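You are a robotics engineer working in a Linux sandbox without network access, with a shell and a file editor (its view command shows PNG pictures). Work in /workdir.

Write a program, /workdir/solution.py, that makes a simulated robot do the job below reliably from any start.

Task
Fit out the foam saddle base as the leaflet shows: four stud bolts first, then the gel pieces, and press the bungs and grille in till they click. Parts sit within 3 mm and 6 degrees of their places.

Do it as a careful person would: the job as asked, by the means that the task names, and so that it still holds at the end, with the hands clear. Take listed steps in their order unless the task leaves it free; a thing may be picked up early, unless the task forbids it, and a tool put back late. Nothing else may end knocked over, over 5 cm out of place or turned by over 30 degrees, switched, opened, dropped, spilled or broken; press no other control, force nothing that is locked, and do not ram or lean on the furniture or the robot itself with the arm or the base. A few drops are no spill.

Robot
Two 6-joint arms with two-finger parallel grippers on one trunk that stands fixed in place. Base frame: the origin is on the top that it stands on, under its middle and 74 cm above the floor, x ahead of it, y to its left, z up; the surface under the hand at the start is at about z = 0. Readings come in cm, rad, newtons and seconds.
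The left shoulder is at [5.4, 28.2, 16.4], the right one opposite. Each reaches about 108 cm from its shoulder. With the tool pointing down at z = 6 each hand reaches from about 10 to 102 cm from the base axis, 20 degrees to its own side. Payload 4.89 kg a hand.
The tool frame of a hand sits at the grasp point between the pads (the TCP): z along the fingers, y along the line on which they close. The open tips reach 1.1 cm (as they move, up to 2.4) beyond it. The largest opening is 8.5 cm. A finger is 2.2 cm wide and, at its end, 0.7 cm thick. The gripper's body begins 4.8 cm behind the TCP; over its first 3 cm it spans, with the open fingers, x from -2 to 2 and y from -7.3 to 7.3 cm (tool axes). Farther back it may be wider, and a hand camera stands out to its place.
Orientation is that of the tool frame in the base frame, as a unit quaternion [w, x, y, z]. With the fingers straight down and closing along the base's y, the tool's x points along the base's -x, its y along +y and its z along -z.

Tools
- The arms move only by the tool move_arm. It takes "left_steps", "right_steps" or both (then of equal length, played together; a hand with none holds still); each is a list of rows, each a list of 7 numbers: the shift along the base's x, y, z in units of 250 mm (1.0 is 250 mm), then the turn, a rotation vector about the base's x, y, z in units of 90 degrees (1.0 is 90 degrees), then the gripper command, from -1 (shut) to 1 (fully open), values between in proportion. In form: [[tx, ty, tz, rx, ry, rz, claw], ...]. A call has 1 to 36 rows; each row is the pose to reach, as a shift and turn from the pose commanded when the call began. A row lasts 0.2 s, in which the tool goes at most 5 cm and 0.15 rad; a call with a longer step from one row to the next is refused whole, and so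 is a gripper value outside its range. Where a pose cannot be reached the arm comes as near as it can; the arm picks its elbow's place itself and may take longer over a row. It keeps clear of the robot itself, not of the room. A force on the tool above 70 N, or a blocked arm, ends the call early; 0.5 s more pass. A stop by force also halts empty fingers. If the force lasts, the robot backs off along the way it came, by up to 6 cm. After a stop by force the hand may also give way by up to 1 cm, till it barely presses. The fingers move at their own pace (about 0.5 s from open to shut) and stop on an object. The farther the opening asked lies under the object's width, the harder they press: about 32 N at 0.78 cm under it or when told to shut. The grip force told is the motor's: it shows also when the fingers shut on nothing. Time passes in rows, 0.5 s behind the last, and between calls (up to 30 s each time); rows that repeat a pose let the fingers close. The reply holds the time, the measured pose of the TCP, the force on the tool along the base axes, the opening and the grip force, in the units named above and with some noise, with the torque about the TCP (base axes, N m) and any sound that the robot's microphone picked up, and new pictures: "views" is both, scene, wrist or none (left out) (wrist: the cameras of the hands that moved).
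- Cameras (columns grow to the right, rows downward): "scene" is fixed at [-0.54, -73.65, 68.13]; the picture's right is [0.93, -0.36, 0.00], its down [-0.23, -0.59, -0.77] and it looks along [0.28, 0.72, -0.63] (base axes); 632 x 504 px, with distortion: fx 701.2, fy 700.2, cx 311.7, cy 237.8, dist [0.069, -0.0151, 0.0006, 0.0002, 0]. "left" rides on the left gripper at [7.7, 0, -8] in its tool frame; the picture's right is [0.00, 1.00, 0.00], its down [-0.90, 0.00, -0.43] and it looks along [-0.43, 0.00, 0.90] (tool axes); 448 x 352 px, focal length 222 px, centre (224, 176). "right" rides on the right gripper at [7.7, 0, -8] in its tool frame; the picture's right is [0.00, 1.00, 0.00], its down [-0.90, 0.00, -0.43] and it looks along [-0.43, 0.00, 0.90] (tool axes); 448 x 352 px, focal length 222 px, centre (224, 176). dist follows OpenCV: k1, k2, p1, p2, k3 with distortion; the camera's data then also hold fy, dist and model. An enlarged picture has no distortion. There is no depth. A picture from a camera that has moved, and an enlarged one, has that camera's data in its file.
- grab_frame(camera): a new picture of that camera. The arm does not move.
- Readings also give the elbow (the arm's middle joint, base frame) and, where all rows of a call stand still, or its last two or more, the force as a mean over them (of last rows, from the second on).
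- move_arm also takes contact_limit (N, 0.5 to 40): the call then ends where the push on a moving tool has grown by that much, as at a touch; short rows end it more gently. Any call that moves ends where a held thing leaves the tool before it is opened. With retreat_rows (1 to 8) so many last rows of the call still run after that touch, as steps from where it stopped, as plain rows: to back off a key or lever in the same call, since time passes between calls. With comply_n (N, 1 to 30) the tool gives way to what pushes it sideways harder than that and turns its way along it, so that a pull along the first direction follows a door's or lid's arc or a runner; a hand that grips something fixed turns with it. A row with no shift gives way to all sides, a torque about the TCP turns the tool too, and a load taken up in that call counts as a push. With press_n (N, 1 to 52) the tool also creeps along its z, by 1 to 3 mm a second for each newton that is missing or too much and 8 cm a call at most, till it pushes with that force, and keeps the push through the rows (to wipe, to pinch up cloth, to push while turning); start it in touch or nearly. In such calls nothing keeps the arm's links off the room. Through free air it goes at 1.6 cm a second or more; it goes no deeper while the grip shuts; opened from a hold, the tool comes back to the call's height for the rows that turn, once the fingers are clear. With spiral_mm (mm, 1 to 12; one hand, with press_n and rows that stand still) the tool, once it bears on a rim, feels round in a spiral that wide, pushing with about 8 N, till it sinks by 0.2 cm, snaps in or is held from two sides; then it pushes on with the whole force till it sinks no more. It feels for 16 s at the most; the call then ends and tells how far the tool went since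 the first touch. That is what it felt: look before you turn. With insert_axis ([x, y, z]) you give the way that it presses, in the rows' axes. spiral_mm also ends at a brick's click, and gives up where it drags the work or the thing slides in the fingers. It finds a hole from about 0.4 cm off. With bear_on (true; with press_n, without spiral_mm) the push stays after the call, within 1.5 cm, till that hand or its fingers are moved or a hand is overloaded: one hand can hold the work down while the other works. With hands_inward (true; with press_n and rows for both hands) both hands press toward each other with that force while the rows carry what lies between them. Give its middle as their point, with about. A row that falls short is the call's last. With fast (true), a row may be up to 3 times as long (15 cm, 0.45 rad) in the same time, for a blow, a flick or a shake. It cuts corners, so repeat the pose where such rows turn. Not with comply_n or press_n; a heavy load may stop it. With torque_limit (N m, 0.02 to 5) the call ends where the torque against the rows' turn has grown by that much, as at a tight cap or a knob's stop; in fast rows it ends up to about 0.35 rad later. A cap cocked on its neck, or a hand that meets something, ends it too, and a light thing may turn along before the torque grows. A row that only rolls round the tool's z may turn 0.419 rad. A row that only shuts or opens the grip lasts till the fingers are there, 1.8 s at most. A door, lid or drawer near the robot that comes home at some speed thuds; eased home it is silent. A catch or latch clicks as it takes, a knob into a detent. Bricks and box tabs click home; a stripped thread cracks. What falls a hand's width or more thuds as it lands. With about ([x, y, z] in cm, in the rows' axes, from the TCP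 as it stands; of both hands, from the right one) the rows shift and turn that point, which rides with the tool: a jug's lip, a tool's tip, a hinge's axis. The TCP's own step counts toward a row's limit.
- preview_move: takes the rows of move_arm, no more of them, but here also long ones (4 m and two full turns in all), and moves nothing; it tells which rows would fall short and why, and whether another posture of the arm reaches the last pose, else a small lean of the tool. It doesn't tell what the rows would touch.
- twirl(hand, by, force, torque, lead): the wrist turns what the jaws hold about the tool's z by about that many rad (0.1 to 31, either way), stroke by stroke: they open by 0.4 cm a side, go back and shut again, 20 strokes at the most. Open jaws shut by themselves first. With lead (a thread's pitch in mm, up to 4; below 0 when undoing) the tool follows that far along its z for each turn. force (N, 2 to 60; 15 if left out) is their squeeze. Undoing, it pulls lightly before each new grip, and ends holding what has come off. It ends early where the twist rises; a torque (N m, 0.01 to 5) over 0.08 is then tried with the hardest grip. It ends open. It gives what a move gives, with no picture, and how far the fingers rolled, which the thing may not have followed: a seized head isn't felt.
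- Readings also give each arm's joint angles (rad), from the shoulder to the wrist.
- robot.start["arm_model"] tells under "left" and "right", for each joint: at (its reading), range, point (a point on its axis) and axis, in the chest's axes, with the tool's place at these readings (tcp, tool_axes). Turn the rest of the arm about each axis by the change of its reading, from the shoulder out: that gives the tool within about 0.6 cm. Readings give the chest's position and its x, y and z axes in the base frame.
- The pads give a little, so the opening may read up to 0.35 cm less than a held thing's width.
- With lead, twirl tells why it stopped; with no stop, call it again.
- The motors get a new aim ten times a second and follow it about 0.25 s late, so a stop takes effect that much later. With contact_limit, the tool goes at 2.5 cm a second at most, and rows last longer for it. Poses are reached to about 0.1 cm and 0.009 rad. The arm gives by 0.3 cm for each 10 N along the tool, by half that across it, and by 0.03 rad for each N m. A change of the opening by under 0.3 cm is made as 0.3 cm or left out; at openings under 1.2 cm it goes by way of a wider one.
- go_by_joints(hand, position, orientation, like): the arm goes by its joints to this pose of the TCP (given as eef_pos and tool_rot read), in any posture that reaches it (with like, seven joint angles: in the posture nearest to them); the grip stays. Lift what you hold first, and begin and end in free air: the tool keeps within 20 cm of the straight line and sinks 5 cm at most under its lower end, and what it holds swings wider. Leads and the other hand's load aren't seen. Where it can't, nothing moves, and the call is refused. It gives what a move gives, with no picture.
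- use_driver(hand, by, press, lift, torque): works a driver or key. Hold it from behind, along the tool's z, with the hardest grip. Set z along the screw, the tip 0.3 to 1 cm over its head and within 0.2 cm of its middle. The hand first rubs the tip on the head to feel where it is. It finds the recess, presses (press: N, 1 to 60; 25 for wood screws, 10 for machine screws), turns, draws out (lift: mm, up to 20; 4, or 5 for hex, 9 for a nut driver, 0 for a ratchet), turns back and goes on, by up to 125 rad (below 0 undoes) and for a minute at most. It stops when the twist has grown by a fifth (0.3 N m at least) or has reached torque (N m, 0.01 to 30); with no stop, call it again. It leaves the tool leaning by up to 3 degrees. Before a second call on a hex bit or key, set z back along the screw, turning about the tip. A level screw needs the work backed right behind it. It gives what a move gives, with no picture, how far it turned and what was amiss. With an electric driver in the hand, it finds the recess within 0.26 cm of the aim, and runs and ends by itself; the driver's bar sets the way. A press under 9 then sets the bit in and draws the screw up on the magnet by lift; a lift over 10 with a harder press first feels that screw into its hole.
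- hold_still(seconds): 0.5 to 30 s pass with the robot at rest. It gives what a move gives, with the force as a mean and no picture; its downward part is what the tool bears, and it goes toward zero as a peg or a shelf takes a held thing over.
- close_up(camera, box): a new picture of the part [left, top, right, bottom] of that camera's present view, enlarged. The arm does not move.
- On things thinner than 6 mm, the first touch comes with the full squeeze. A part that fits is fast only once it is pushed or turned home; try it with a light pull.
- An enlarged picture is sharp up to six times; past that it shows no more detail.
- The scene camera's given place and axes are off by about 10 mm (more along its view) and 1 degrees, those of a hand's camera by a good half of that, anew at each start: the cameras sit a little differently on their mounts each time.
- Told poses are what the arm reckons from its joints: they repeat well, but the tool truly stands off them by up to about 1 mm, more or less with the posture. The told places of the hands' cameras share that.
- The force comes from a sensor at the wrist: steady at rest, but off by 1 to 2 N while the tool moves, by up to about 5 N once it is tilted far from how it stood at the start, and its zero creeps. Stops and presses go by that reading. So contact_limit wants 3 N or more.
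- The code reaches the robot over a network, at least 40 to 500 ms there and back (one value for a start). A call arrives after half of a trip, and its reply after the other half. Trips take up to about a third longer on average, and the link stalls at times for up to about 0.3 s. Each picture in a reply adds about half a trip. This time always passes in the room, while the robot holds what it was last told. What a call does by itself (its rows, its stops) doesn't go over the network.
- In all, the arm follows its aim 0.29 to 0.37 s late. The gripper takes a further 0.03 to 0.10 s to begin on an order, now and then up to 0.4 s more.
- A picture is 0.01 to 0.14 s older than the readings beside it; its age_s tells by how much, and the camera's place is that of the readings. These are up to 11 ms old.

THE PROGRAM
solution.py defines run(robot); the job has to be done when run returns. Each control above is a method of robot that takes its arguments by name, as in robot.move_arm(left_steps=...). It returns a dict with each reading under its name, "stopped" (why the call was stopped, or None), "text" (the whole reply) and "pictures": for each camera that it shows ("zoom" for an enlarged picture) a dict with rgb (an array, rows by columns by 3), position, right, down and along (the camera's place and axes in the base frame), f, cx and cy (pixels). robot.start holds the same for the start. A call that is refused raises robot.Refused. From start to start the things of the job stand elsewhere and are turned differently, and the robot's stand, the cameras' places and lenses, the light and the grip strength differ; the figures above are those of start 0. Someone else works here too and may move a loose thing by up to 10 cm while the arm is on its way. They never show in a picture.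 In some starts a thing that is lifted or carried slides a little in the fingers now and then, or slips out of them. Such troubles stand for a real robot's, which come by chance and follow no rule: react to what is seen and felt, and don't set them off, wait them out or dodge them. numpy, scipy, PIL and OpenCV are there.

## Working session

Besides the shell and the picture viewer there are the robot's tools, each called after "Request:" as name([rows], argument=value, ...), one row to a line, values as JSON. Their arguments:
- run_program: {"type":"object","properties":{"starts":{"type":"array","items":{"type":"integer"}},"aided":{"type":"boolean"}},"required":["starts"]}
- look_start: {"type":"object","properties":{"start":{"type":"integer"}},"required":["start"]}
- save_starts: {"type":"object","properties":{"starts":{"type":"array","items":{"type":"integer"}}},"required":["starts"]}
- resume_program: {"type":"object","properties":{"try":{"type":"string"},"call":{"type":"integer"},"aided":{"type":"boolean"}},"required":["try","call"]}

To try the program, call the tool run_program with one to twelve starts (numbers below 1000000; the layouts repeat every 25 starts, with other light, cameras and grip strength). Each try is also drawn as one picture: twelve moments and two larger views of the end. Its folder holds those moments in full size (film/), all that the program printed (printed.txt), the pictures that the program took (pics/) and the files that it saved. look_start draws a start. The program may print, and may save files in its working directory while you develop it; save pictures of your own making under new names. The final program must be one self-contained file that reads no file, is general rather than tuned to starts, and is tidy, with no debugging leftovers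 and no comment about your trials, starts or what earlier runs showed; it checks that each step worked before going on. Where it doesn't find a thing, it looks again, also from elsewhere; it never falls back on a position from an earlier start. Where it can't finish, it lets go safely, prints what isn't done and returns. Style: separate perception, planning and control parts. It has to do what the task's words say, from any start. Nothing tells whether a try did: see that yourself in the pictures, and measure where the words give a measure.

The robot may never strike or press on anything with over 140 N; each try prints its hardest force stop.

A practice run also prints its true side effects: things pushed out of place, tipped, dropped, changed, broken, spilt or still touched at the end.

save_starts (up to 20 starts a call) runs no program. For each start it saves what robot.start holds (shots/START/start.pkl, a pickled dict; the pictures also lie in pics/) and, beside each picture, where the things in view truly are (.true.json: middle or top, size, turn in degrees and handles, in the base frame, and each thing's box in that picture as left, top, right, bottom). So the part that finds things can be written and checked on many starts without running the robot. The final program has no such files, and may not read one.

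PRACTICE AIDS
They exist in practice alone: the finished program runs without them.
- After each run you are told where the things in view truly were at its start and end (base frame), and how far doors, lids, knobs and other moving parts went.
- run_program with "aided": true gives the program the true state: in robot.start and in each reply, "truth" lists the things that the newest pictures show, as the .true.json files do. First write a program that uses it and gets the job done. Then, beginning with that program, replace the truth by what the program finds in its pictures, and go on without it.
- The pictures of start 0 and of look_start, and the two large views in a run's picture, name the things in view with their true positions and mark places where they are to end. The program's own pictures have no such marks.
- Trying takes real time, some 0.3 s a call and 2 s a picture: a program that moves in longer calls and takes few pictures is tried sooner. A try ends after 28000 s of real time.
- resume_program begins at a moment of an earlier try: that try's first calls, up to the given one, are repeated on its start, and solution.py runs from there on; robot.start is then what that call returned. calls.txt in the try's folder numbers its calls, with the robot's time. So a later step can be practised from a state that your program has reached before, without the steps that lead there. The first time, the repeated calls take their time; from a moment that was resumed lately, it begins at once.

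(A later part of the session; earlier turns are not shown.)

```bash
cd /workdir; cat dev/src/40* dev/src/50* dev/src/32*
```

```text
# ======================================================================================
# Control
# ======================================================================================

TOUCH = 5        # a careful move ends at this force
ARM_GIVE = 0.07  # the arm springs back by less than this for each newton


class Trouble(Exception):
    """A step did not work out."""


class SaddleLost(Trouble):
    """The saddle base has to be found anew."""


class Arm:
    """One arm with its gripper and its camera."""

    def __init__(self, robot, name):
        self.robot, self.name, self.reply = robot, name, robot.start
        chest = frame(np.transpose(robot.start["chest axes"]), robot.start["chest position"])
        self.linkage = Linkage(place(chest, robot.start["arm_model"][name]["point"][0]))
        self.aim, self.opening = self.pose, FULL_OPENING
        self.load = np.empty((0, 3))    # points of the held part, in the tool frame
        self.parted_at = TABLE_MIDDLE   # where the part in work was last known to be
        self.clicks = 0                 # heard so far
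        self.lens = Picture(robot.start["pictures"][name], Camera(CAMERA_MOUNT), self.width)
        self.camera = Camera(inv(self.pose) @ self.lens.told)

    def reading(self, what):
        return np.array(self.reply[f"{self.name}_{what}"], float)

    @property
    def pose(self):
        rotation = Rotation.from_quat(np.roll(self.reading("tool_rot"), -1))
        return frame(rotation.as_matrix(), self.reading("eef_pos"))

    @property
    def width(self):
        return float(self.reading("width"))

    @property
    def holding(self):
        return len(self.load) > 0

    def unload(self):
        self.load, self.parted_at = self.load[:0], self.pose[:3, 3]

    def rows(self, poses):
        claw, rows, last = np.clip(2 * self.opening / FULL_OPENING - 1, -1, 1), [], np.zeros(3)
        for pose in poses:
            short = turn_vector(pose[:3, :3] @ self.aim[:3, :3].T)
            last = min(short, short - 2 * np.pi * unit(short), key=lambda way: norm(way - last))
            shift = pose[:3, 3] - self.aim[:3, 3]
            rows.append(np.r_[shift / 25, last / (np.pi / 2), claw].tolist())
        return {f"{self.name}_steps": rows}

    def can_follow(self, way):
        picks = np.unique(np.linspace(0, len(way) - 1, 36).round().astype(int))
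        try:
            reply = self.robot.preview_move(**self.rows([way[i] for i in picks]))
        except self.robot.Refused:
            return False
        return "every row is in reach" in reply["text"]

    def play(self, poses, **options):
        """Go through these poses, one a row.  Tells whether the arm got to the end."""
        for rows in np.array_split(poses, -(-len(poses) // 24)):
            try:
                self.reply = self.robot.move_arm(**self.rows(rows), **options)
            except self.robot.Refused as refusal:
                raise Trouble(f"a move was refused: {refusal}") from refusal
            self.aim = rows[-1]
            self.clicks += any(sound in self.reply["text"] for sound in ("snap", "click"))
            if self.holding and ("left the tool" in self.reply["text"] or self.width < 0.3):
                self.aim = self.pose
                self.unload()
                raise Trouble("the part slipped out of the fingers")
            if self.reply["stopped"] or "out of reach" in self.reply["text"]:
                self.aim = self.pose
                return False
        return True

    def follow(self, way, stride=3.5, settle=3, **options):
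        return self.play(paced([self.aim] + way, stride, 0.12) + way[-1:] * settle, **options)

    def travel(self, way, stride=3.5):
        """Follow a way through free air, and bring the aim in step with where that ends."""
        if not self.follow(way, stride):
            raise Trouble(f"the {self.name} arm: {self.reply['stopped'] or 'out of reach'}")
        drift = step_between(self.aim, self.pose)
        self.aim = nudged(self.aim, drift * np.repeat(norm(drift.reshape(2, 3), axis=1) > (0.11, 0.01), 3))

    def route(self, goal, terrain, then=()):
        """A way to the goal after which the arm can go on through `then`, or None."""
        shape = np.vstack([hand_points(self.width), hand_points(self.opening), self.load])
        for way in routes(self.linkage, self.aim, goal, terrain, shape):
            if self.can_follow(way + list(then)):
                return way
        return None

    def reach(self, sequences, terrain):
        """Go to the start of the first sequence of poses that the arm can do, and return it."""
        for poses in islice(sequences, 30):
            within_range = strain_at(self.linkage, poses[0], terrain) < np.inf
            way = within_range and self.route(poses[0], terrain, poses[1:])
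            if way:
                self.travel(way)
                return poses
        raise Trouble(f"the {self.name} arm has no free way")

    def go(self, goals, terrain):
        self.reach(([goal] for goal in goals), terrain)

    def set_opening(self, opening):
        self.opening = opening
        return self.play([self.aim] * 4)

    def push(self, pose, force):
        """Sink toward a pose, and on, till the tool presses with this force.

        Returns how far above the pose the tool then stands.
        """
        self.follow([shifted(pose, -Z * force * ARM_GIVE)], 0.2, settle=1, contact_limit=force)
        return self.pose[2, 3] - pose[2, 3]

    def lower(self, terrain):
        """Sink straight down till the held part or the hand is about to touch."""
        room = min(terrain.clearance(place(self.aim, self.load)),
                   room_for_hand(self.aim, hand_points(self.width + RELEASE), terrain))
        self.follow([shifted(self.aim, -Z * max(room, 0))], 0.3, contact_limit=TOUCH)

    def release(self):
        self.unload()
        self.set_opening(min(self.width + RELEASE, FULL_OPENING))

    def let_go(self):
        """Open the fingers a little and draw them out."""
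        self.release()
        self.travel([shifted(backed_off(self.aim, 2), Z * 2)], 1.5)

    def look(self, target, size):
        """An enlarged picture that takes in `size` cm around a target."""
        lens, camera = self.lens, self.pose @ self.camera.mount @ self.camera.eye
        depth = max((target - camera[:3, 3]) @ camera[:3, 2], 1)
        half = lens.size / 2 * np.clip(size * lens.focal / depth / lens.size[1], 0.17, 1)
        middle = np.clip(lens.project(target, camera), half, lens.size - half)
        box = np.r_[np.ceil(middle - half), np.floor(middle + half)].astype(int).tolist()
        reply = self.robot.close_up(camera=self.name, box=box)
        return Picture(reply["pictures"]["zoom"], self.camera, self.width)


CALIBRATION_VIEWS = [(27, -50, 25), (25, 20, 0), (27, 20, 40), (27, 110, 20), (42, 60, 15)]
SURVEY_TILES = [(10, 15), (10, 35), (-6, 35), (-6, 15), (-22, 15), (-22, 35)]
CLOSE_OFFSETS = [(6, 3, 10), (-1.5, 0, 9)]
POSSIBLE, CERTAIN = 0.2, 0.27     # qualities of a fit


class Bench:
    """Keeps track of where things are, by looking.  One arm works; the other is parked."""

    def __init__(self, robot):
        self.arms = [Arm(robot, "left"), Arm(robot, "right")]
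        self.arm = self.arms[-1]
        self.board = self.saddle = None
        self.loose = []     # parts as last seen
        self.fitted = []    # seats that hold their part
        self.blanks = []    # sightings that a close look did not bear out
        self.laid_up = Z    # where the top faced of the part that was last set down

    def terrain(self, parts=None, arm=None):
        """The terrain with these loose parts (else all), as an arm finds it."""
        if self.saddle is None:
            return Terrain.unseen()
        idle = next(other for other in self.arms if other is not (arm or self.arm))
        parts = (self.loose if parts is None else parts) + [
            Part(seat.kind, self.saddle @ seat.pose) for seat in self.fitted]
        return Terrain(self.board, self.saddle, TRUNK + [idle.linkage.parked_shoulder]
                       + [each.linkage.plinth for each in self.arms]
                       + [solid for part in parts for solid in part.solids])

    @property
    def clicks(self):
        return sum(arm.clicks for arm in self.arms)

    @property
    def empty_seats(self):
        return [seat for seat in SEATS if seat not in self.fitted]

    def besides(self, part):
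        return [other for other in self.loose if other is not part]

    def lies_in(self, part, seat):
        offset = part.middle - part.kind.middle(self.saddle @ seat.pose)
        return part.kind is seat.kind and part.upright and norm(offset) < 0.35

    def spares(self, kind):
        return [part for part in self.loose
                if part.kind is kind and not any(self.lies_in(part, seat) for seat in SEATS)]

    def mark_fitted(self, seat):
        seated = Part(seat.kind, self.saddle @ seat.pose)
        self.loose = [part for part in self.loose if norm((part.middle - seated.middle)[:2]) > 1.5]
        self.fitted.append(seat)

    def note_laid(self, part):
        self.loose.append(part)
        self.laid_up = part.pose[:3, 2]

    def park(self):
        self.arm.go([self.arm.linkage.parked], self.terrain())

    def use(self, arm):
        if arm is not self.arm:
            self.park()
            self.arm = arm

    def view(self, target, size, distance, yaw, tilt):
        """A picture of a target from about this distance and direction, in degrees."""
        terrain, arm = self.terrain(), self.arm
        arm.opening = FULL_OPENING
        arm.go(camera_views(terrain, target, distance, yaw * arm.linkage.inward, tilt), terrain)
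        return arm.look(target, size)

    def views(self, requests):
        """The pictures of those of the requested views that can be reached."""
        pictures = []
        for request in requests:
            with suppress(Trouble):
                pictures.append(self.view(*request))
        return pictures

    def locate_saddle(self):
        for view in ((42, 30, 8), (48, 70, 20), (40, -20, 25)):
            pictures = self.views([(TABLE_MIDDLE, 200, *view)])
            saddle = find_saddle(pictures[0], self.fitted) if pictures else None
            if saddle is not None:
                self.saddle = levelled(saddle)
                if self.board is None or norm((self.saddle - self.board)[:3, 3]) > 1:
                    self.board = self.saddle
                return
        raise Trouble("the saddle base is not to be seen")

    def track_saddle(self, target, covering=()):
        """Measure the saddle anew from where the hand is, since it lies loose."""
        for size, reaches in ((14, (9, 6, 4, 2)), (26, (14, 10, 6, 4, 2))):
            picture = self.arm.look(target, size)
            saddle = follow_saddle(picture, self.saddle, self.fitted, reaches, covering)
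            if saddle is not None:
                self.saddle = saddle
                return picture
        raise SaddleLost("the saddle base is not where it was")

    def calibrate_camera(self):
        """Find how the working hand's camera sits on its mount, and its colour cast."""
        for swerve in (0, 25, -25):
            self.locate_saddle()
            pictures = self.views([(self.saddle[:3, 3], 22, distance, yaw + swerve, tilt)
                                   for distance, yaw, tilt in CALIBRATION_VIEWS])
            result = calibrate(pictures, self.saddle)
            if result:
                self.arm.camera.eye, self.saddle = result
                self.board = self.saddle
                self.arm.camera.gain = self.arm.camera.gain * white_balance(pictures, self.saddle)
                return
        raise Trouble(f"the {self.arm.name} camera could not be calibrated")

    def far_half(self, swerve=0):
        """Pictures of the half of the table that lies across from the working arm."""
        side = self.arm.linkage.inward
        return self.views([(place(self.board, (x, y * side, -6)), 27, 34,
                            swerve + (70 if x > -10 else 110), 20 if y > 20 else 5)
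                           for x, y in SURVEY_TILES])

    def prepare(self):
        for arm in self.arms:
            arm.go([shifted(arm.aim, X * min(OPEN_SPACE - arm.aim[0, 3], 0))], self.terrain())
        pictures = []
        for arm in self.arms:
            self.use(arm)
            self.calibrate_camera()
            pictures += self.far_half()
        self.take_stock(pictures, lambda point: True)

    def search(self, kind, pictures, within, count, least):
        """Loose parts of a kind in the pictures, at places where within(point) holds."""
        terrain = self.terrain([])
        taken = [part.middle for part in self.blanks if part.kind is kind] + [
            place(self.saddle @ seat.pose, kind.grip) for seat in self.fitted
            if seat.kind.colour == kind.colour]

        def wanted(point):
            return (within(point) and terrain.in_work_area(point)
                    and all(norm((point - other)[:2]) > 1.5 for other in taken))

        return find_parts(kind, pictures, terrain, wanted, count, least) if pictures else []

    def take_stock(self, pictures, within):
        """Replace what is known of the loose parts in a region by what the pictures show."""
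        self.loose = [part for part in self.loose if not within(part.middle)]
        for kind in KINDS:
            count = (sum(seat.kind is kind for seat in self.empty_seats)
                     - sum(part.kind is kind and part.quality > 0.5 for part in self.loose))
            if count > 0:
                self.loose += self.search(kind, pictures, within, count, POSSIBLE)

    def look_around(self, point):
        target = np.r_[point[:2], min(self.terrain([]).height(point), SADDLE_TOP) + 1]
        pictures = self.views([(target, 28, 34, yaw, tilt) for yaw, tilt in ((20, 22), (70, 0), (120, 22))])
        self.take_stock(pictures, lambda other: norm((other - point)[:2]) < 13)

    def look_everywhere(self, swerve):
        pictures = []
        for arm in sorted(self.arms, key=lambda arm: arm is not self.arm):
            self.use(arm)
            pictures += self.far_half(swerve) + self.views([(self.saddle[:3, 3], 27, 34, swerve, 10)])
        self.blanks = self.blanks[len(self.blanks) // 2 + 1:]
        self.take_stock(pictures, lambda point: True)

    def come_close(self, target, offset, yaw):
        arm, terrain = self.arm, self.terrain()
        arm.opening = FULL_OPENING
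        arm.go(close_views(arm.linkage, terrain, target, offset, yaw), terrain)

    def examine(self, sighting, yaw):
        """The part as close looks show it: two, or four unless it is plainly upright."""
        kind, target, pictures = sighting.kind, sighting.middle, []
        for swerve in (0, 2):
            for offset in CLOSE_OFFSETS:
                self.come_close(target, offset, yaw + swerve)
                pictures.append(self.arm.look(target, kind.size + 3))
            found = self.search(kind, pictures, lambda p: norm((p - target)[:2]) < 3, 1, CERTAIN)
            found = [tell_faces(pictures, part, self.laid_up) for part in found]
            if found[0].upright if found else sighting.quality < CERTAIN:
                break
        self.loose = [part for part in self.besides(sighting)
                      if not any(norm(part.middle - other.middle) < 1 for other in found)] + found
        if not found:
            self.blanks.append(sighting)
            raise Trouble(f"no {sighting.kind.name} shows where one was seen")
        return found[0]

    def inspect(self, seat):
        """Whether a part lies in the seat, as seen from one of three sides."""
        for yaw in yaw_of(self.arm.aim) + np.array([0, 1.5, -1.5]):
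            target = place(self.saddle, seat.pose[:3, 3] * (1, 1, 0))
            self.come_close(target, (2, 0, 9), yaw)
            unknown = np.vstack([place(self.saddle, seat.rim) + Z * lift for lift in (0, 1)])
            try:
                if is_seated(self.track_saddle(target, [unknown]), seat, self.saddle):
                    return True
            except SaddleLost:
                self.locate_saddle()
        return False

    def review(self):
        """Look at each fitted part that still shows, and strike off any that has left its seat."""
        for seat in [seat for seat in self.fitted if seat.kind is not BOLT]:
            if not self.inspect(seat):
                self.fitted.remove(seat)


FINGER_GAP = 0.12      # kept between the fingers and what they must not touch
MOST_LEAN = np.radians(64)
LEANS = (0, 12, -12, 25, -25, 36, -36, 44, -44, 54, -54)
OPENINGS = [(1.8, 0.8, 0), (1.8, 0.2, 0.5), (0.7, 0.2, 1.1), (0.4, 0.1, 3)]   # spare, berth, cost
SLIDES = (0, 0.55, -0.55, 1.2, -1.2)   # of the gripped point, off the middle of the fingers
BITES = (0.55, 0.2)    # how far the finger tips reach past the gripped point
OVERTURNED = (70, -70, 90, -90, 105, -105, 118, -118, 126, -126, 135, -135)


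@dataclass
class Grasp:
    pose: np.ndarray    # of the tool
    hold: np.ndarray    # the part's pose in the tool frame
    opening: float      # before the fingers shut
    width: float        # once they have shut
    cost: float
    fitting: bool = True    # else it serves only to set the part down anew
    give: float = 0.3       # how much farther than expected the fingers may shut


def lean_of(pose):
    return angle_between(pose[:3, 2], -Z)


def backed_off(pose, distance):
    return shifted(pose, -distance * pose[:3, 2])


def straightened(pose):
    return frame(turn_between(pose[:3, 2], -Z) @ pose[:3, :3], pose[:3, 3])


def yaw_of(pose):
    return bearing(-straightened(pose)[:3, 0])


def room_for_hand(pose, shape, terrain, berth=0.2):
    """How far the hand could still sink at a pose, its fingers `berth` away from things."""
    points, body = place(pose, shape), shape[:, 2] < -4.5
    return min(terrain.clearance(points[~body], berth) - FINGER_GAP,
               terrain.clearance(points[body], 0.8) - 0.8)


def spins(degrees):
    return [turn(Z * np.radians(angle)) for angle in degrees]


def holds(point, width, ways, leans, slides=SLIDES[:3], bites=BITES, cost=0):
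    """Ways to hold a part at a point: its pose in the tool frame, the width held and a cost."""
    for way, lean, slide, bite in product(ways, np.radians(leans), slides, bites):
        rotation = turn(Y * lean) @ DOWN @ way
        contact = np.array([slide, 0, tip_reach(width) - bite])
        yield (frame(rotation, contact - rotation @ point), width,
               cost + 2 * lean ** 2 + 0.6 * abs(slide) + 4 * (bites[0] - bite))


def fitting_holds(kind):
    """The holds in which a part can be put into its seat."""
    if not kind.seatings:
        leans = LEANS[:9 if kind is BOLT else 5]
        return holds(kind.grip, kind.width, spins(range(0, 360, 15)), leans)
    slides = SLIDES[:3 if kind is PAD else 5]
    return chain(holds(kind.grip, kind.width, spins((0, 180)), LEANS[:5], slides),
                 holds(Z * kind.grip[2], kind.length, spins((90, 270)), LEANS[:5], cost=1.5))


def turning_holds(kind, leans=LEANS + OVERTURNED):
    """The holds in which a part can be turned toward upright."""
    ways = spins((90, 270) if kind.seatings else range(0, 360, 30))
    if kind is BOLT:
        return chain(holds(kind.grip, kind.width, ways, leans),
                     holds(Z * kind.height / 2, SHANK_WIDTH, ways, leans, cost=5))
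    return holds(Z * kind.height / 2, kind.length, ways, leans)


def squared(part):
    """The part's pose; a round one is spun so that its x points uphill."""
    return part.pose @ flat(0, 0, 0, 0 if part.kind.seatings else bearing(part.pose[2]))


def pinches(part):
    """Any holds by which a part can be lifted out of a tight spot, even if it shifts in them."""
    axes = squared(part)[:3, :3]
    heading = turn(Z * bearing(min(axes.T, key=lambda axis: abs(axis[2]))))
    for solid, spin, roll, pitch in product(part.kind.solids, spins(range(0, 360, 15)),
                                            np.radians((0, 25, -25)), np.radians(LEANS[:7])):
        rotation = (heading @ spin @ turn(X * roll) @ turn(Y * pitch) @ DOWN).T @ axes
        width, (x, y, z) = round(np.ptp(solid @ rotation[1]), 1), abs(rotation[1])
        skew = np.arccos(min(max(x, y, z, 0 if part.kind.seatings else np.hypot(x, y)), 1))
        for slide, bite in product((0, 0.5, -0.5, 0.8, -0.8), (0.4, 0.15, -0.35)):
            contact = np.array([slide, 0, tip_reach(width) - bite])
            if bite > -0.2 * width:
                yield (frame(rotation, contact - rotation @ solid.mean(0)), width,
                       5 * skew + abs(slide) + 4 * (0.4 - bite))


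def grasps(linkage, part, terrain, options):
    """The grasps of a part for which the hand has room, best first."""
    ranked, rest = [], squared(part)
    for hold, width, cost in options:
        pose = rest @ inv(hold)
        if lean_of(pose) < MOST_LEAN and room_for_hand(pose, hand_points(width), terrain) > 0:
            cost += lean_of(pose) ** 2 + pose[2, 1] ** 2 + strain_at(linkage, pose, terrain)
            ranked += [(Grasp(pose, hold, min(width + spare, FULL_OPENING), width, cost + risk), berth)
                       for spare, berth, risk in OPENINGS
                       if cost < np.inf]
    for grasp, berth in sorted(ranked, key=lambda entry: entry[0].cost):
        if all(room_for_hand(backed_off(grasp.pose, back), hand_points(grasp.opening), terrain, berth) > 0
               for back in (0, 2, 4)):
            yield grasp


def top_grasp(kind, pose, attitude):
    """The grasp of an upright part by just so much of it as stands out of its pocket."""
    tool = frame(attitude, place(pose, Z * (POCKET_DEPTH + 0.05 + tip_reach(kind.width))))
    return Grasp(tool, inv(tool) @ pose, kind.width + RELEASE, kind.width, 0)


def turns_about_z(count):
    return [flat(0, 0, 0, yaw) for yaw in np.arange(count) * 2 * np.pi / count]


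def release_height(pose, width, terrain):
    """How far above a pose the fingers have to open, so as not to touch anything."""
    return max(-room_for_hand(pose, hand_points(width + RELEASE), terrain), 0)


def placements(linkage, seat, grasp, terrain):
    """The seated poses, in the saddle frame, to which a held part can be brought, best first."""
    ranked = []
    for way_round in turns_about_z(seat.kind.seatings or 24):
        pose = terrain.saddle @ seat.pose @ way_round @ inv(grasp.hold)
        short = release_height(pose, grasp.width, terrain)
        cost = strain_at(linkage, shifted(pose, Z * short), terrain)
        if short < seat.kind.guided:
            facing_middle = -pose[:3, 0] @ unit(terrain.saddle[:3, 3] - pose[:3, 3])
            ranked.append((cost + short - 0.3 * facing_middle, seat.pose @ way_round))
    return cheapest_first(ranked)


def press_poses(linkage, seat, point, terrain):
    """Tool poses with the shut finger tips on a point of a seated part's top, best first."""
    top = terrain.saddle @ seat.pose @ flat(*point, seat.kind.height + tip_reach(0))
    poses = [top @ way_round @ frame(DOWN)
             for way_round in turns_about_z(2 if seat.kind.seatings else 12)]
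    free = [pose for pose in poses if terrain.clearance(place(pose, BODY_POINTS), 0.8) > 0.8]
    return sorted(free, key=lambda pose: strain_at(linkage, pose, terrain))


def free_spots(terrain):
    """Places on the board with room around them, the roomiest first."""
    spots = place(terrain.board, [(x, side * y, BOARD_TOP - SADDLE_TOP) for x in range(-10, 12, 3)
                                   for y in (16, 19, 22, 25) for side in (1, -1)])
    rings = np.array([at_height(disc(radius), 0) for radius in range(12)])
    level = abs(terrain.height(spots[:, None, None] + rings) - BOARD_TOP) < 0.05
    room = level.all(2).cumprod(1).sum(1)
    return [spots[i] for i in np.argsort(-room) if room[i] > 4]


def turned_attitudes(kind, hold):
    """Attitudes of the hand that set a held part down upright if they can, else on its side.

    The part may be let go at a slant from which it drops the right way, so each attitude
    comes with the one in which the part would be at rest.
    """
    pitch = np.arctan2(hold[0, 2], -hold[2, 2])
    rests = [(0, 2), (BOLT_REST_TILT, 15)] if kind is BOLT else [(0, 70 if kind is PAD else 35), (90, 10)]
    for (tilt, slant), most in product(np.radians(rests), np.radians((54, 47, 43, 39, 34, 25))):
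        wanted = pitch - np.copysign(tilt, pitch)
        lean = np.clip(wanted, -most, most)
        if abs(lean - wanted) <= slant and abs(hold[1, 2]) < 0.5:
            yield turn(Y * lean) @ DOWN, turn(Y * wanted) @ DOWN


def set_downs(linkage, kind, grasp, attitudes, terrain):
    """Tool poses that set a held part on a free spot from which it can be taken again."""
    shape, spots = hand_points(grasp.width + RELEASE), free_spots(terrain)[:16]
    for pair, spot, way in product(attitudes, spots, spins(range(0, 360, 30))):
        held, rested = (resting_on(kind, about_middle(kind, way @ each @ grasp.hold[:3, :3], spot), BOARD_TOP)
                        for each in pair)
        pose, part = held @ inv(grasp.hold), Part(kind, rested)
        room = room_for_hand(pose, shape, terrain, 0.8)
        again = fitting_holds(kind) if part.upright else turning_holds(kind)
        if (room > -0.3 and strain_at(linkage, pose, terrain) < 0.5
                and next(grasps(linkage, part, terrain, again), None)):
            yield shifted(pose, Z * max(-room, 0))
```

```bash
cd /workdir; ls; cat dev/build.sh dev/resume.sh dev/tail_r.py dev/tail_d.py dev/tail_e.py dev/spy.py dev/ev.sh dev/ed.py
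```

```text
dev
pics
runs
shots
solution.py
start0
view
#!/bin/bash
# usage: build.sh [tail.py]
cd /workdir; cat dev/src/*.py $@ > solution.py; python3 -c "import solution"
#!/bin/bash
# resume.sh RUN CALL [more tails]
cd /workdir; python3 -c "
import pickle; s=pickle.load(open('runs/$1/snap.pkl','rb'))[$2]; s['call']=$2; open('dev/state.py','w').write('STATE=%r\n'%s)"
shift; shift; dev/build.sh dev/spy.py dev/tail_d.py dev/state.py dev/tail_r.py $@
_binit=Bench.__init__
def _init(b,robot):
    robot.n=STATE.get('call',0)
    st=dict(robot.start); st.update(robot.hold_still(seconds=.5)); st['pictures']={n:robot.grab_frame(camera=n)['pictures'][n] for n in ('left','right')}
    robot.start=st; _binit(b,robot)
    for a,c in zip(b.arms,STATE['cams']): a.camera.mount,a.camera.eye,a.camera.gain=map(np.array,c); a.opening=a.width
    b.arm=b.arms[STATE['arm']]; b.saddle=np.array(STATE['saddle']); b.fitted=[SEATS[i] for i in STATE['fitted']]
    b.loose=[Part(KINDS[k],np.array(p),q) for k,p,q in STATE['loose']]
Bench.__init__=_init; Bench.prepare=lambda b:None

def _truth(kind,point):
    T=[t for t in (SPY.truth or []) if NM.get(t['name']) is kind]
    t=min(T,key=lambda t:norm(point-t['centre']),default=None)
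    return 'none' if t is None else 'err%s tilt%s'%((point-t['centre']).round(2),t['tilt'])
EV=[]
def ev(*a): EV.append('%6.1f %3d '%(SPY.t,len(LOG)-1)+' '.join(map(str,a)))
def wrap_m(cls,name,after=None,before=None):
    f=getattr(cls,name) if cls else globals()[name]
    def g(*a,**k):
        if before: before(*a,**k)
        try: r=f(*a,**k)
        except Trouble as e:
            if not getattr(e,'told',0): ev('   !!',name,e); e.told=1
            raise
        if after: after(r,*a,**k)
        return r
    if cls: setattr(cls,name,g)
    else: globals()[name]=g
def tilt(p): return int(round(np.degrees(angle_between(p[:3,2],Z))))
def note(**k): LOG[-1].update(k)
wrap_m(Fitter,'fit',before=lambda s:ev('==',s.seat.name))
wrap_m(Bench,'take_stock',lambda r,s,P,w:(note(stock=[p.index for p in P],saddle=s.saddle,fitted=len(s.fitted)),ev('stock',[(p.kind.name[-4:],*p.middle.round().astype(int).tolist(),tilt(p.pose),round(float(p.quality),2)) for p in s.loose if w(p.middle)])))
wrap_m(Bench,'search',lambda r,s,k,P,*a:note(kind=k.name,saddle=s.saddle,fitted=len(s.fitted),found=[(p.pose,p.quality) for p in r]))
wrap_m(Bench,'examine',lambda r,s,*a:ev('  examine',s.arm.name,r.middle.round(1),'tilt',tilt(r.pose),'q%.2f'%r.quality,_truth(r.kind,r.middle)))
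wrap_m(Fitter,'pick',lambda r,s,*a:ev('  pick w%.2f lean%d cost%.2f'%(s.arm.width,np.degrees(lean_of(r.pose)),r.cost),'TURN'*(not r.fitting)))
def _held(r,p,k,hold):
    h=inv(p.tool)@r.pose; note(hold=hold,kind=k.name,pose=r.pose)
    ev('  held q%.2f'%r.quality,place(h,k.grip)-place(hold,k.grip),np.degrees(turn_vector(h[:3,:3]@hold[:3,:3].T)).round(1),_truth(k,r.middle))
wrap_m(None,'fit_held',_held)
wrap_m(Bench,'track_saddle',lambda r,s,*a:note(saddle=s.saddle,fitted=len(s.fitted)))
wrap_m(None,'fit_saddle',lambda r,*a:LOG[-1].setdefault('sq',r[1]))
wrap_m(Fitter,'insert'); wrap_m(Fitter,'press'); wrap_m(Fitter,'set_down',lambda r,s,g:ev('  set down',s.bench.loose[-1].middle.round(1),tilt(s.bench.loose[-1].pose)))
def _seated(r,p,seat,sad):
    note(seat=SEATS.index(seat),saddle=sad); ev('  seated',r,_truth(seat.kind,seat.kind.middle(sad@seat.pose)))
wrap_m(None,'is_seated',_seated)
def _play(r,a,poses,**k):
    txt=a.reply['text']; heard=[l for l in txt.split('\n') if 'heard' in l or 'spiral_mm' in k and not l.startswith(('left','right','chest','time'))]
    if not r or heard: ev('     play','SPIRAL' if 'spiral_mm' in k else k,'dz%.2f'%(a.pose[2,3]-poses[-1][2,3]),'z%.2f'%a.pose[2,3],a.reading('wrist_force').round(),(a.reply['stopped'] or ('' if r else 'short'))[:50],*heard)
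wrap_m(Arm,'play',_play)
PV=[0,0]
def _cf(r,a,way):
    PV[bool(r)]+=1
wrap_m(Arm,'can_follow',_cf)
SNAP={}
def _snap(f,n):
    b=f.bench; ev('  -- call',SPY.n)
    SNAP[SPY.n]=dict(cams=[(a.camera.mount.tolist(),a.camera.eye.tolist(),a.camera.gain.tolist()) for a in b.arms],arm=b.arms.index(b.arm),saddle=b.saddle.tolist(),fitted=[SEATS.index(s) for s in b.fitted],loose=[(KINDS.index(p.kind),p.pose.tolist(),float(p.quality)) for p in b.loose])
wrap_m(Fitter,'attempt',before=_snap)
_run=run
def run(robot):
    global SPY
    SPY=Spy(robot); t=time.process_time()
    try: _run(SPY)
    finally:
        print('t %.0f cpu %.0f pics %d previews'%(SPY.t,time.process_time()-t,len(LOG)),PV)
        pickle.dump(SNAP,open('snap.pkl','wb')); pickle.dump(LOG,open('log.pkl','wb')); open('events.txt','w').write('\n'.join(EV)+'\n')
def _final(r,b):
    T=SPY.grab_frame(camera='scene').get('truth') or []
    if T: print('tilts',[t['tilt'] for t in T if t['name'] in NM],'clicks',b.clicks)
wrap_m(Bench,'park',lambda r,b:b.empty_seats or _final(r,b))
def _peck(self,homes,short):
    arm=self.arm; home=homes[0]; arm.travel([shifted(home,Z*4),shifted(home,Z*1.4)],1)
    def show(t): print(t,'h %.2f'%(arm.pose[2,3]-home[2,3]),arm.reading('wrist_force').round(1),'w',arm.width,'clicks',arm.clicks)
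    show('short %.2f'%short)
    if self.seat is SEATS[8]:
        for h in (1,.8,.6,.4,.2,.1,.3,.5,.7,.9,1.1,1.4):
            arm.play([shifted(home,Z*h)]*4); show(h)
        print('slide',step_between(self.hold,inv(arm.pose)@fit_held(arm.look(self.kind.middle(arm.pose@self.hold),5),self.kind,self.hold).pose))
    arm.follow([shifted(home,Z*short)],.2,contact_limit=TOUCH); show('touch')
    c=arm.clicks
    for f in (10,15,20,32):
        arm.play([arm.aim]*6,press_n=f,insert_axis=[0,0,-1]); show('P%d'%f)
        if arm.clicks>c: break
    arm.play([arm.aim]*6,press_n=2,insert_axis=[0,0,-1]); show('P2'); arm.aim=arm.pose
    return True
Fitter.peck=_peck
def _run(robot):
    b=Bench(robot)
    for s in SEATS[8:10]: Fitter(b,s).fit()
import pickle, time
np.set_printoptions(precision=2,suppress=True,linewidth=170)
NM={'stud bolt':BOLT,'large gel pad':PAD,'slim gel strip':STRIP,'orange bung':BUNG,'vent grille':GRILLE}
LOG=[]; TR={}
class Spy:
    def __init__(s,r): s.r=r; s.start=r.start; s.Refused=r.Refused; s.t=0; s.truth=None; s.n=0
    def __getattr__(s,n):
        def f(**k):
            r=getattr(s.r,n)(**k); s.last=r; s.n+=1; s.t=r.get('time_s',s.t); s.truth=r.get('truth') if n=='close_up' else s.truth
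            for t in r.get('truth') or []: TR[(t['name'],tuple(t['centre']))]=t
            return r
        return f
_look=Arm.look
def look(a,target,size,tag=None,**k):
    import sys
    p=_look(a,target,size); d=dict(a.robot.last['pictures']['zoom']); d['png']=cv2.imencode('.png',d.pop('rgb'))[1]; p.index=len(LOG)
    LOG.append(dict(tag=tag or sys._getframe(1).f_code.co_name,data=d,eye=a.camera.eye,mount=a.camera.mount,gain=a.camera.gain,width=a.width,hand=a.name,target=target,t=a.robot.t,truth=a.robot.last.get('truth'),**k)); return p
Arm.look=look
#!/bin/bash
sed -e "s/{'contact_limit': \([0-9]*\)}/CL/; s/stopped in row/row/; s/(\(left\|right\) hand).*force on the.*//; s/{'press_n': \([0-9]*\)}/P\1/; s/  */ /g; s/\([0-9]\)\. /\1 /g" /workdir/runs/$1/events.txt | cut -c1-${2:-150}
def sub(f,a,b,n=1):
    import glob
    p=glob.glob('/workdir/dev/src/'+f+'*')[0]
    s=open(p).read(); assert s.count(a)>=1,(f,a); open(p,'w').write(s.replace(a,b) if n==0 else s.replace(a,b,n))

def cut(f,a,b,new):
    import glob
    p=glob.glob('/workdir/dev/src/'+f+'*')[0]; s=open(p).read(); i=s.index(a); j=s.index(b,i) if b else len(s); open(p,'w').write(s[:i]+new+s[j:])
```

```bash
cd /workdir; cat dev/src/20* dev/src/22* dev/src/24* dev/src/28*
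```

```text
# ======================================================================================
# Perception
# ======================================================================================

def read_image(image, pixels):
    """Bilinear samples of an image at an (n, m, 2) array of pixel positions."""
    return cv2.remap(image, pixels.astype(np.float32), None, cv2.INTER_LINEAR,
                     borderMode=cv2.BORDER_REPLICATE)


class Camera:
    """What is known of a hand camera."""

    def __init__(self, mount):
        self.mount = mount        # its told pose on the tool
        self.eye = np.eye(4)      # its true pose, seen from the told one
        self.gain = np.ones(3)    # takes out its colour cast


class Picture:
    """A hand camera's picture with its geometry."""

    def __init__(self, data, camera, opening):
        axes = Rotation.from_matrix(np.c_[data["right"], data["down"], data["along"]])
        self.told = frame(axes.as_matrix(), data["position"])
        self.pose = self.told @ camera.eye
        self.tool = self.told @ inv(camera.mount)
        self.focal = data["f"]
        self.centre = np.array([data["cx"], data["cy"]]) - 0.5
        balanced = np.minimum(data["rgb"] * camera.gain, 255 * camera.gain.min())
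        self.rgb = cv2.GaussianBlur(np.float32(balanced), (0, 0), 0.8)
        self.size = np.array(self.rgb.shape[1::-1])
        boxes = [place(self.tool, list(product(*box))) for box in finger_boxes(opening)]
        self.fingers = self.cover(boxes, 2 + int(self.focal / 200))

    def project(self, points, camera=None):
        camera = self.pose if camera is None else camera
        local = (points - camera[:3, 3]) @ camera[:3, :3]
        return local[..., :2] / np.maximum(local[..., 2:], 0.1) * self.focal + self.centre

    def on_level(self, pixels, z):
        """Where the rays through these pixels meet the level z."""
        rays = at_height((np.atleast_2d(pixels) - self.centre) / self.focal, 1.0)
        rays = rays @ self.pose[:3, :3].T
        return self.pose[:3, 3] + rays * (z - self.pose[2, 3]) / np.minimum(rays[:, 2:], -0.05)

    def scale(self, point):
        """Pixels per cm at a point."""
        return self.focal / max((point - self.pose[:3, 3]) @ self.pose[:3, 2], 0.1)

    @property
    def table_scale(self):
        return self.focal * max(-self.pose[2, 2], 0.7) / max(self.pose[2, 3] - 2, 10)

    def cover(self, solids, margin=0):
        """Mask of what these convex solids cover."""
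        mask = np.zeros(self.rgb.shape[:2], np.uint8)
        for solid in solids:
            pixels = np.clip(self.project(solid), -9000, 9000).round().astype(np.int32)
            cv2.fillConvexPoly(mask, cv2.convexHull(pixels), 1)
        return cv2.dilate(mask, np.ones((2 * margin + 1,) * 2, np.uint8)).astype(bool)

    def shows(self, pixels, hidden):
        """Which pixel positions are inside the picture and outside the mask `hidden`."""
        column, row = np.moveaxis(np.clip(pixels, 0, self.size - 1).round().astype(int), -1, 0)
        return ((pixels > 3) & (pixels < self.size - 4)).all(-1) & ~hidden[row, column]


def ramp(values, none, full):
    return np.clip((values - none) / (full - none), 0, 1).astype(np.float32)


def likeness(picture, colour):
    """How much each pixel looks like this material, from 0 to 1."""
    red, green, blue = np.moveaxis(picture.rgb, 2, 0)
    warm, reddish = (red - blue) / (red + blue + 10), (red - green) / (red + green + 10)
    grey = picture.rgb.mean(2)
    if colour == "blue":
        return ramp(-warm, 0.08, 0.42)
    if colour == "orange":
        return ramp(reddish, 0.12, 0.3)
    if colour == "foam":
        return ramp(warm, 0.07, 0.15) * ramp(warm, 0.5, 0.4) * ramp(grey, 40, 60)
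    greenish = (2 * green - red - blue) / (2 * green + red + blue + 10)
    neutral = ramp(abs(warm), 0.2, 0.1)
    if colour == "metal":
        return neutral * ramp(greenish, 0.042, 0.022) * ramp(grey, 40, 60)
    shade = grey / np.percentile(grey, 60)
    return neutral * np.maximum(ramp(shade, 1.0, 0.7) * ramp(greenish, 0.035, 0.015),
                                ramp(shade, 0.45, 0.3))


def grain(picture):
    """The usual colour change from one pixel to the next where there is no edge."""
    return float(np.median(norm(np.diff(picture.rgb[::4], axis=1), axis=2))) + 0.15


def find_edges(image, pixels, normals, reach, floor):
    """Distance along each outward normal to the outline that the image shows near there.

    A one-channel image must fall across the outline; a colour image need only change.
    Of several clear edges the nearer and outer one wins.  Also tells where one was found.
    """
    steps = np.arange(-np.ceil(reach) - 1, np.ceil(reach) + 1.1, 0.5)
    profile = read_image(image, pixels[:, None] + normals[:, None] * steps[:, None])
    change = profile[:, :-2] - profile[:, 2:]
    strength = norm(change, axis=2) if change.ndim == 3 else change
    before, here, after = strength[:, :-2], strength[:, 1:-1], strength[:, 2:]
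    steps = steps[2:-2]
    peaks = (here >= before) & (here > after) & (here > floor)
    clear = np.maximum(0.25 * here.max(1, keepdims=True), floor)
    merit = peaks * here / (abs(here) + clear) * np.exp(-0.5 * (steps / reach - 0.25) ** 2)
    best = np.arange(len(pixels)), merit.argmax(1)
    bend = np.minimum(before[best] - 2 * here[best] + after[best], -1e-6)
    return steps[best[1]] + np.clip((before[best] - after[best]) / bend, -1, 1) / 4, peaks[best]


def change_across(image, pixels, ways):
    before, after = read_image(image, np.array([pixels - 1.5 * ways, pixels + 1.5 * ways]))
    return norm((after - before).reshape(len(pixels), -1), axis=1)


@dataclass
class Edges:
    """Model points paired with the picture's edges that they should lie on."""
    picture: Picture
    points: np.ndarray
    pixels: np.ndarray
    normals: np.ndarray
    sought: int

    @classmethod
    def search(cls, picture, image, floor, reach, points, pixels, normals):
        if not len(points):
            return cls(picture, points, pixels, normals, 0)
        offsets, found = find_edges(image, pixels, normals, reach, floor)
        pixels = pixels + normals * offsets[:, None]
        across, along = (change_across(image, pixels, way)
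                         for way in (normals, normals[:, ::-1] * (1, -1)))
        found &= along < 0.5 * across
        return cls(picture, points[found], pixels[found], normals[found], len(points))

    def misses(self, pose, camera=None):
        seen = self.picture.project(place(pose, self.points), camera)
        return ((seen - self.pixels) * self.normals).sum(1)


def robust_step(misses, size, spread, prior):
    """The step that makes misses(step) small, ignoring outliers, and prior(step) small."""
    probes = np.eye(size) * 1e-4
    step = np.zeros(size)
    (miss, slope), (pull, pull_slope) = [
        (f(step), np.transpose([f(probe) - f(step) for probe in probes]) / 1e-4)
        for f in (misses, prior)]
    for width in (3 * spread, 2 * spread, spread, spread):
        weighted = slope.T / (1 + ((miss + slope @ step) / width) ** 2)
        step = -np.linalg.solve(weighted @ slope + pull_slope.T @ pull_slope,
                                weighted @ miss + pull_slope.T @ pull)
    return step


def fit_pose(pose, edges, spread, expected, slack):
    """The pose that fits the edges best and is within about `slack` of the expected one."""
    step = robust_step(lambda s: np.concatenate([e.misses(nudged(pose, s)) for e in edges]),
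                       6, spread, lambda s: step_between(expected, nudged(pose, s)) / slack)
    return nudged(pose, step)


def agreement(pose, edges, tolerance):
    """The share of the sought points that lie on an edge, if each view may be a little off."""
    hits = 0
    for view in edges:
        misses = view.misses(pose)
        shift = robust_step(lambda s: misses + view.normals @ s, 2, tolerance, lambda s: s)
        hits += np.exp(-((misses + view.normals @ shift) / tolerance) ** 2).sum()
    return hits / max(sum(view.sought for view in edges), 30)


def loop_samples(picture, pose, loops, spacing, hidden):
    """Points on closed loops at a pose, their pixels and normals, outside the mask `hidden`."""
    samples = [along_loop(loop, spacing) for loop in loops]
    points, directions = (np.vstack(each) for each in zip(*samples))
    pixels = picture.project(place(pose, points))
    ahead = unit(picture.project(place(pose, points + 0.01 * directions)) - pixels)
    normals, seen = ahead[:, ::-1] * (-1, 1), picture.shows(pixels, hidden)
    return points[seen], pixels[seen], normals[seen]


def loop_edges(picture, pose, loops, spacing, reach, hidden):
    """The edges that the picture shows near such loops."""
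    return Edges.search(picture, picture.rgb, 3 * grain(picture), reach,
                        *loop_samples(picture, pose, loops, spacing, hidden))


def hull_of(picture, pose, solid):
    """Those corners of a convex solid at a pose that make its outline, clockwise."""
    pixels = picture.project(place(pose, solid)).astype(np.float32)
    return solid[cv2.convexHull(pixels, returnPoints=False)[:, 0]]


def seat_loops(picture, saddle, fitted):
    """The outlines that the saddle shows: bare rims, and rims with a part standing out."""
    loops = []
    for seat in SEATS:
        if seat.kind is not BOLT:
            corners = place(seat.pose, seat.kind.corners)
            proud = corners[(corners[:, 2] > 0) & (seat in fitted)]
            loops.append(hull_of(picture, saddle, np.r_[seat.rim, proud])[::-1])
        elif any(pad.kind is PAD and pad.covers(seat) and pad not in fitted for pad in SEATS):
            loops.append(seat.rim)
    return loops


def fit_saddle(picture, saddle, loops, reaches, slack, covering=()):
    """The saddle's pose refined on these outlines, and how well they agree."""
    expected, hidden = saddle, picture.fingers | picture.cover(covering, 3)
    for reach in reaches:
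        edges = [loop_edges(picture, saddle, loops, 0.18, reach, hidden)]
        saddle = fit_pose(saddle, edges, reach / 4, expected, np.array(slack))
    return saddle, agreement(saddle, edges, 1.2)


def snap_saddle(picture, guess, fitted=()):
    """Fit the saddle from a guess that may be a cm or two off."""
    loops, slack = seat_loops(picture, guess, fitted), (2, 2, 0.5, 0.005, 0.005, 0.1)
    fits = [fit_saddle(picture, guess @ flat(x, y, 0), loops, (8, 6, 4, 3, 2), slack)
            for x, y in product((0, -0.9, 0.9), repeat=2)]
    return max(fits, key=lambda fit: fit[1])


def follow_saddle(picture, saddle, fitted, reaches, covering):
    """The saddle's pose after it has crept a little on its board, or None if it isn't there."""
    saddle, quality = fit_saddle(picture, levelled(saddle), seat_loops(picture, saddle, fitted),
                                 reaches, (0.3, 0.3, 0.01, 1e-5, 1e-5, 0.02), covering)
    bare = [seat.rim for seat in SEATS if seat.kind is not BOLT and seat not in fitted]
    if bare:    # fitted parts have some play, so the bare rims have the last word
        saddle, _ = fit_saddle(picture, saddle, bare, (3, 2), (0.05, 0.05, 1e-3, 1e-5, 1e-5, 1e-3), covering)
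    return saddle if quality > 0.45 else None


def blobs(mask, least):
    """The pixel positions of each patch of the mask with at least so many pixels."""
    count, labels, stats, _ = cv2.connectedComponentsWithStats(mask.astype(np.uint8))
    return [np.argwhere(labels == i)[:, ::-1] for i in range(1, count)
            if stats[i, cv2.CC_STAT_AREA] >= least]


def footprint(picture, pixels, z):
    """Middle, heading, length and width of a patch, laid out on the level z."""
    hull = picture.on_level(cv2.convexHull(pixels.astype(np.float32))[:, 0], z)[:, :2]
    m = cv2.moments(hull.astype(np.float32))
    yaw = 0.5 * np.arctan2(2 * m["mu11"], m["mu20"] - m["mu02"])
    length, width = np.ptp(hull @ turn(Z * yaw)[:2, :2], axis=0)
    return np.r_[np.array([m["m10"], m["m01"]]) / max(m["m00"], 1e-6), z], yaw, length, width


def find_saddle(picture, fitted):
    """The saddle's pose in a picture from high above, or None."""
    foam = (likeness(picture, "foam") > 0.5).astype(np.uint8)
    warmth = (picture.rgb[..., 0] - picture.rgb[..., 2]) * foam
    for least in (0, 25, 40, 55):
        mask = cv2.morphologyEx((warmth > least).astype(np.uint8), cv2.MORPH_OPEN, np.ones((3, 3)))
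        for pixels in blobs(mask, 1200):
            middle, yaw, length, width = footprint(picture, pixels, SADDLE_TOP)
            if 21 < length < 33 and 15 < width < 26:
                for way in (0, np.pi):
                    guess = flat(*middle, yaw + way) @ flat(0.7, 0, 0)
                    saddle, quality = snap_saddle(picture, guess, fitted)
                    if quality > 0.6:
                        return saddle
    return None


def levelled(saddle):
    return flat(*saddle[:2, 3], SADDLE_TOP, bearing(saddle[:3, 0]))


def calibrate(pictures, saddle):
    """The camera's offset on its mount and the saddle's pose, from views all round it."""
    views = []
    for picture in pictures:
        seen, quality = snap_saddle(picture, saddle)
        if quality > 0.55:
            views.append(loop_edges(picture, seen, seat_loops(picture, seen, ()), 0.18, 2, picture.fingers))
    if len(views) < 3:
        return None
    # Unknowns: the camera's offset, the saddle's, and the arm's small error in each view.
    slack = np.r_[2, 2, 2, 0.03, 0.03, 0.03, 5, 5, 0.01, 1e-5, 1e-5, 0.3,
                  np.tile([0.08] * 3 + [0.0005] * 3, len(views))]
    saddle = levelled(saddle)

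    def misses(x):
        eye, base, *errors = x.reshape(-1, 6)
        return np.concatenate([v.misses(nudged(saddle, base), nudged(v.picture.told, eye + error))
                               for v, error in zip(views, errors)])

    x = np.zeros(len(slack))
    for spread in (20, 2, 0.5):
        x = x + robust_step(lambda s: misses(x + s), len(x), spread, lambda s: (x + s) / slack)
    if np.median(abs(misses(x))) > 0.8:
        return None
    return nudged(np.eye(4), x[:6]), nudged(saddle, x[6:12])


def white_balance(pictures, saddle):
    """The colour gains that give the bare foam its usual tint."""
    bare = place(saddle, at_height(disc(1.0) + (2.5, 0), 0))
    colour = np.median([read_image(p.rgb, p.project(bare)[None]) for p in pictures], (0, 1, 2))
    return np.clip(FOAM_TINT * colour.mean() / colour, 0.8, 1.25)


HELD_FAST, HELD_LOOSELY = (0.2, 0.1, 0.02, 0.02, 0.01, 0.03), (0.3, 0.05, 0.04, 0.01, 0.1, 0.02)


def fit_held(picture, kind, hold):
    """The part in the hand, which may have slid or swung from the given hold."""
    pivot = frame(position=place(hold, kind.grip))
    solids = [place(inv(pivot) @ hold, solid) for solid in kind.solids]
    tracker = Tracker(replace(kind, solids=solids, marks=()), [picture])

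    def fit_from(step, slack, reaches):
        fit = tracker.fit(nudged(picture.tool @ pivot, np.array(step, float)), slack, reaches)
        view = tracker.edges(fit.pose, 0.05, tracker.plain)[0]
        rows = silhouette(picture, solids, fit.pose)[1][:, 1]
        hits = view.pixels[abs(view.misses(fit.pose)) < 1.5, 1]
        open_ends = sum(not (abs(hits - end) < 3).any() for end in (rows.min(), rows.max()))
        return Part(kind, fit.pose @ inv(pivot) @ hold, fit.quality * 0.5 ** open_ends)

    best = fit_from([0] * 6, HELD_FAST, (0.15,))
    if best.quality > (0.45 if kind is BOLT else 0.65):
        return best

    def merit(fit):
        slide = step_between(picture.tool @ pivot, fit.pose @ inv(hold) @ pivot)
        return fit.quality - 0.2 * norm(slide)

    steps = product((0, 0.5, -0.5), [0], (0, 0.3, 0.6, -0.3), [0], (0, 0.15, -0.15, 0.35, -0.35), [0])
    return max([best] + [fit_from(step, HELD_LOOSELY, (0.3, 0.2)) for step in steps], key=merit)


def still_there(picture, part, terrain):
    fit = Tracker(part.kind, [picture], terrain).fit(part.pose, (0.2, 0.2, 0.05, 0.01, 0.01, 0.02), (0.2,))
    return fit.quality > 0.2


def gloss(picture, part):
    """How strongly small highlights show on a gel piece's top; a flat face has only broad ones."""
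    kind = part.kind
    rim, _ = along_loop(kind.face(kind.height), 0.15)
    points = np.vstack([rim * (share, share, 1) for share in np.linspace(0.2, 1, 9)])
    pixels = picture.project(place(part.pose, points))
    red, _, blue = read_image(cv2.GaussianBlur(picture.rgb, (0, 0), 1.5), pixels[None])[0].T
    whiteness = red / (blue + 1)
    degrees = [round(span / 1.6) for span in (kind.length, kind.width)]
    broad = np.polynomial.polynomial.polyvander2d(points[:, 0], points[:, 1], degrees)
    return np.std(whiteness - broad @ np.linalg.lstsq(broad, whiteness, rcond=None)[0])


def chamfer(pictures, part):
    """How clearly the sharp rim of a part's underside shows within its outline."""
    edges = []
    for picture in pictures:
        inside = cv2.erode(picture.cover(part.solids).astype(np.uint8), np.ones((11, 11))) > 0
        detail = picture.rgb - cv2.GaussianBlur(picture.rgb, (0, 0), 2)
        samples = loop_samples(picture, part.pose, [part.kind.face(0)], 0.1, picture.fingers | ~inside)
        edges.append(Edges.search(picture, detail, 2.5 * grain(picture), 3, *samples))
    return agreement(part.pose, edges, 1.0)


def tell_faces(pictures, part, expected_up):
    """Settle which face of a gel piece or a bung is its top, since their outlines don't tell.

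    A gel piece has a domed, glossy top and a flat underside; a bung is chamfered below.
    """
    if part.kind in (BOLT, GRILLE):
        return part
    if abs(part.pose[2, 2]) < 0.5:
        return part.facing(expected_up)
    if part.kind is BUNG:
        return part.facing(-Z if chamfer(pictures, part.facing(-Z)) > 0.3 else Z)
    return part.facing(Z if max(gloss(p, part.facing(Z)) for p in pictures) > 0.009 else -Z)


def top_cover(picture, kind, pose, lifts):
    """How much of a part's top shows in its colour, were it so much higher than the pose."""
    points = np.vstack([kind.face(kind.height) * (share, share, 1) for share in (0.3, 0.7, 0.9)])
    pixels = picture.project(place(pose, points + np.outer(lifts, Z)[:, None]))
    return read_image(likeness(picture, kind.colour), pixels).mean(1)


def is_seated(picture, seat, saddle):
    """Whether the picture shows a part in the seat, and a bolt sunk right in."""
    lifts = np.arange(0, 3.5, 0.1)
    cover = top_cover(picture, seat.kind, saddle @ seat.pose, lifts)
    if seat.kind is BOLT:
        return cover.max() > 0.35 and lifts[cover.argmax()] < 0.45
    return cover[lifts < POCKET_DEPTH].max() > 0.5
```

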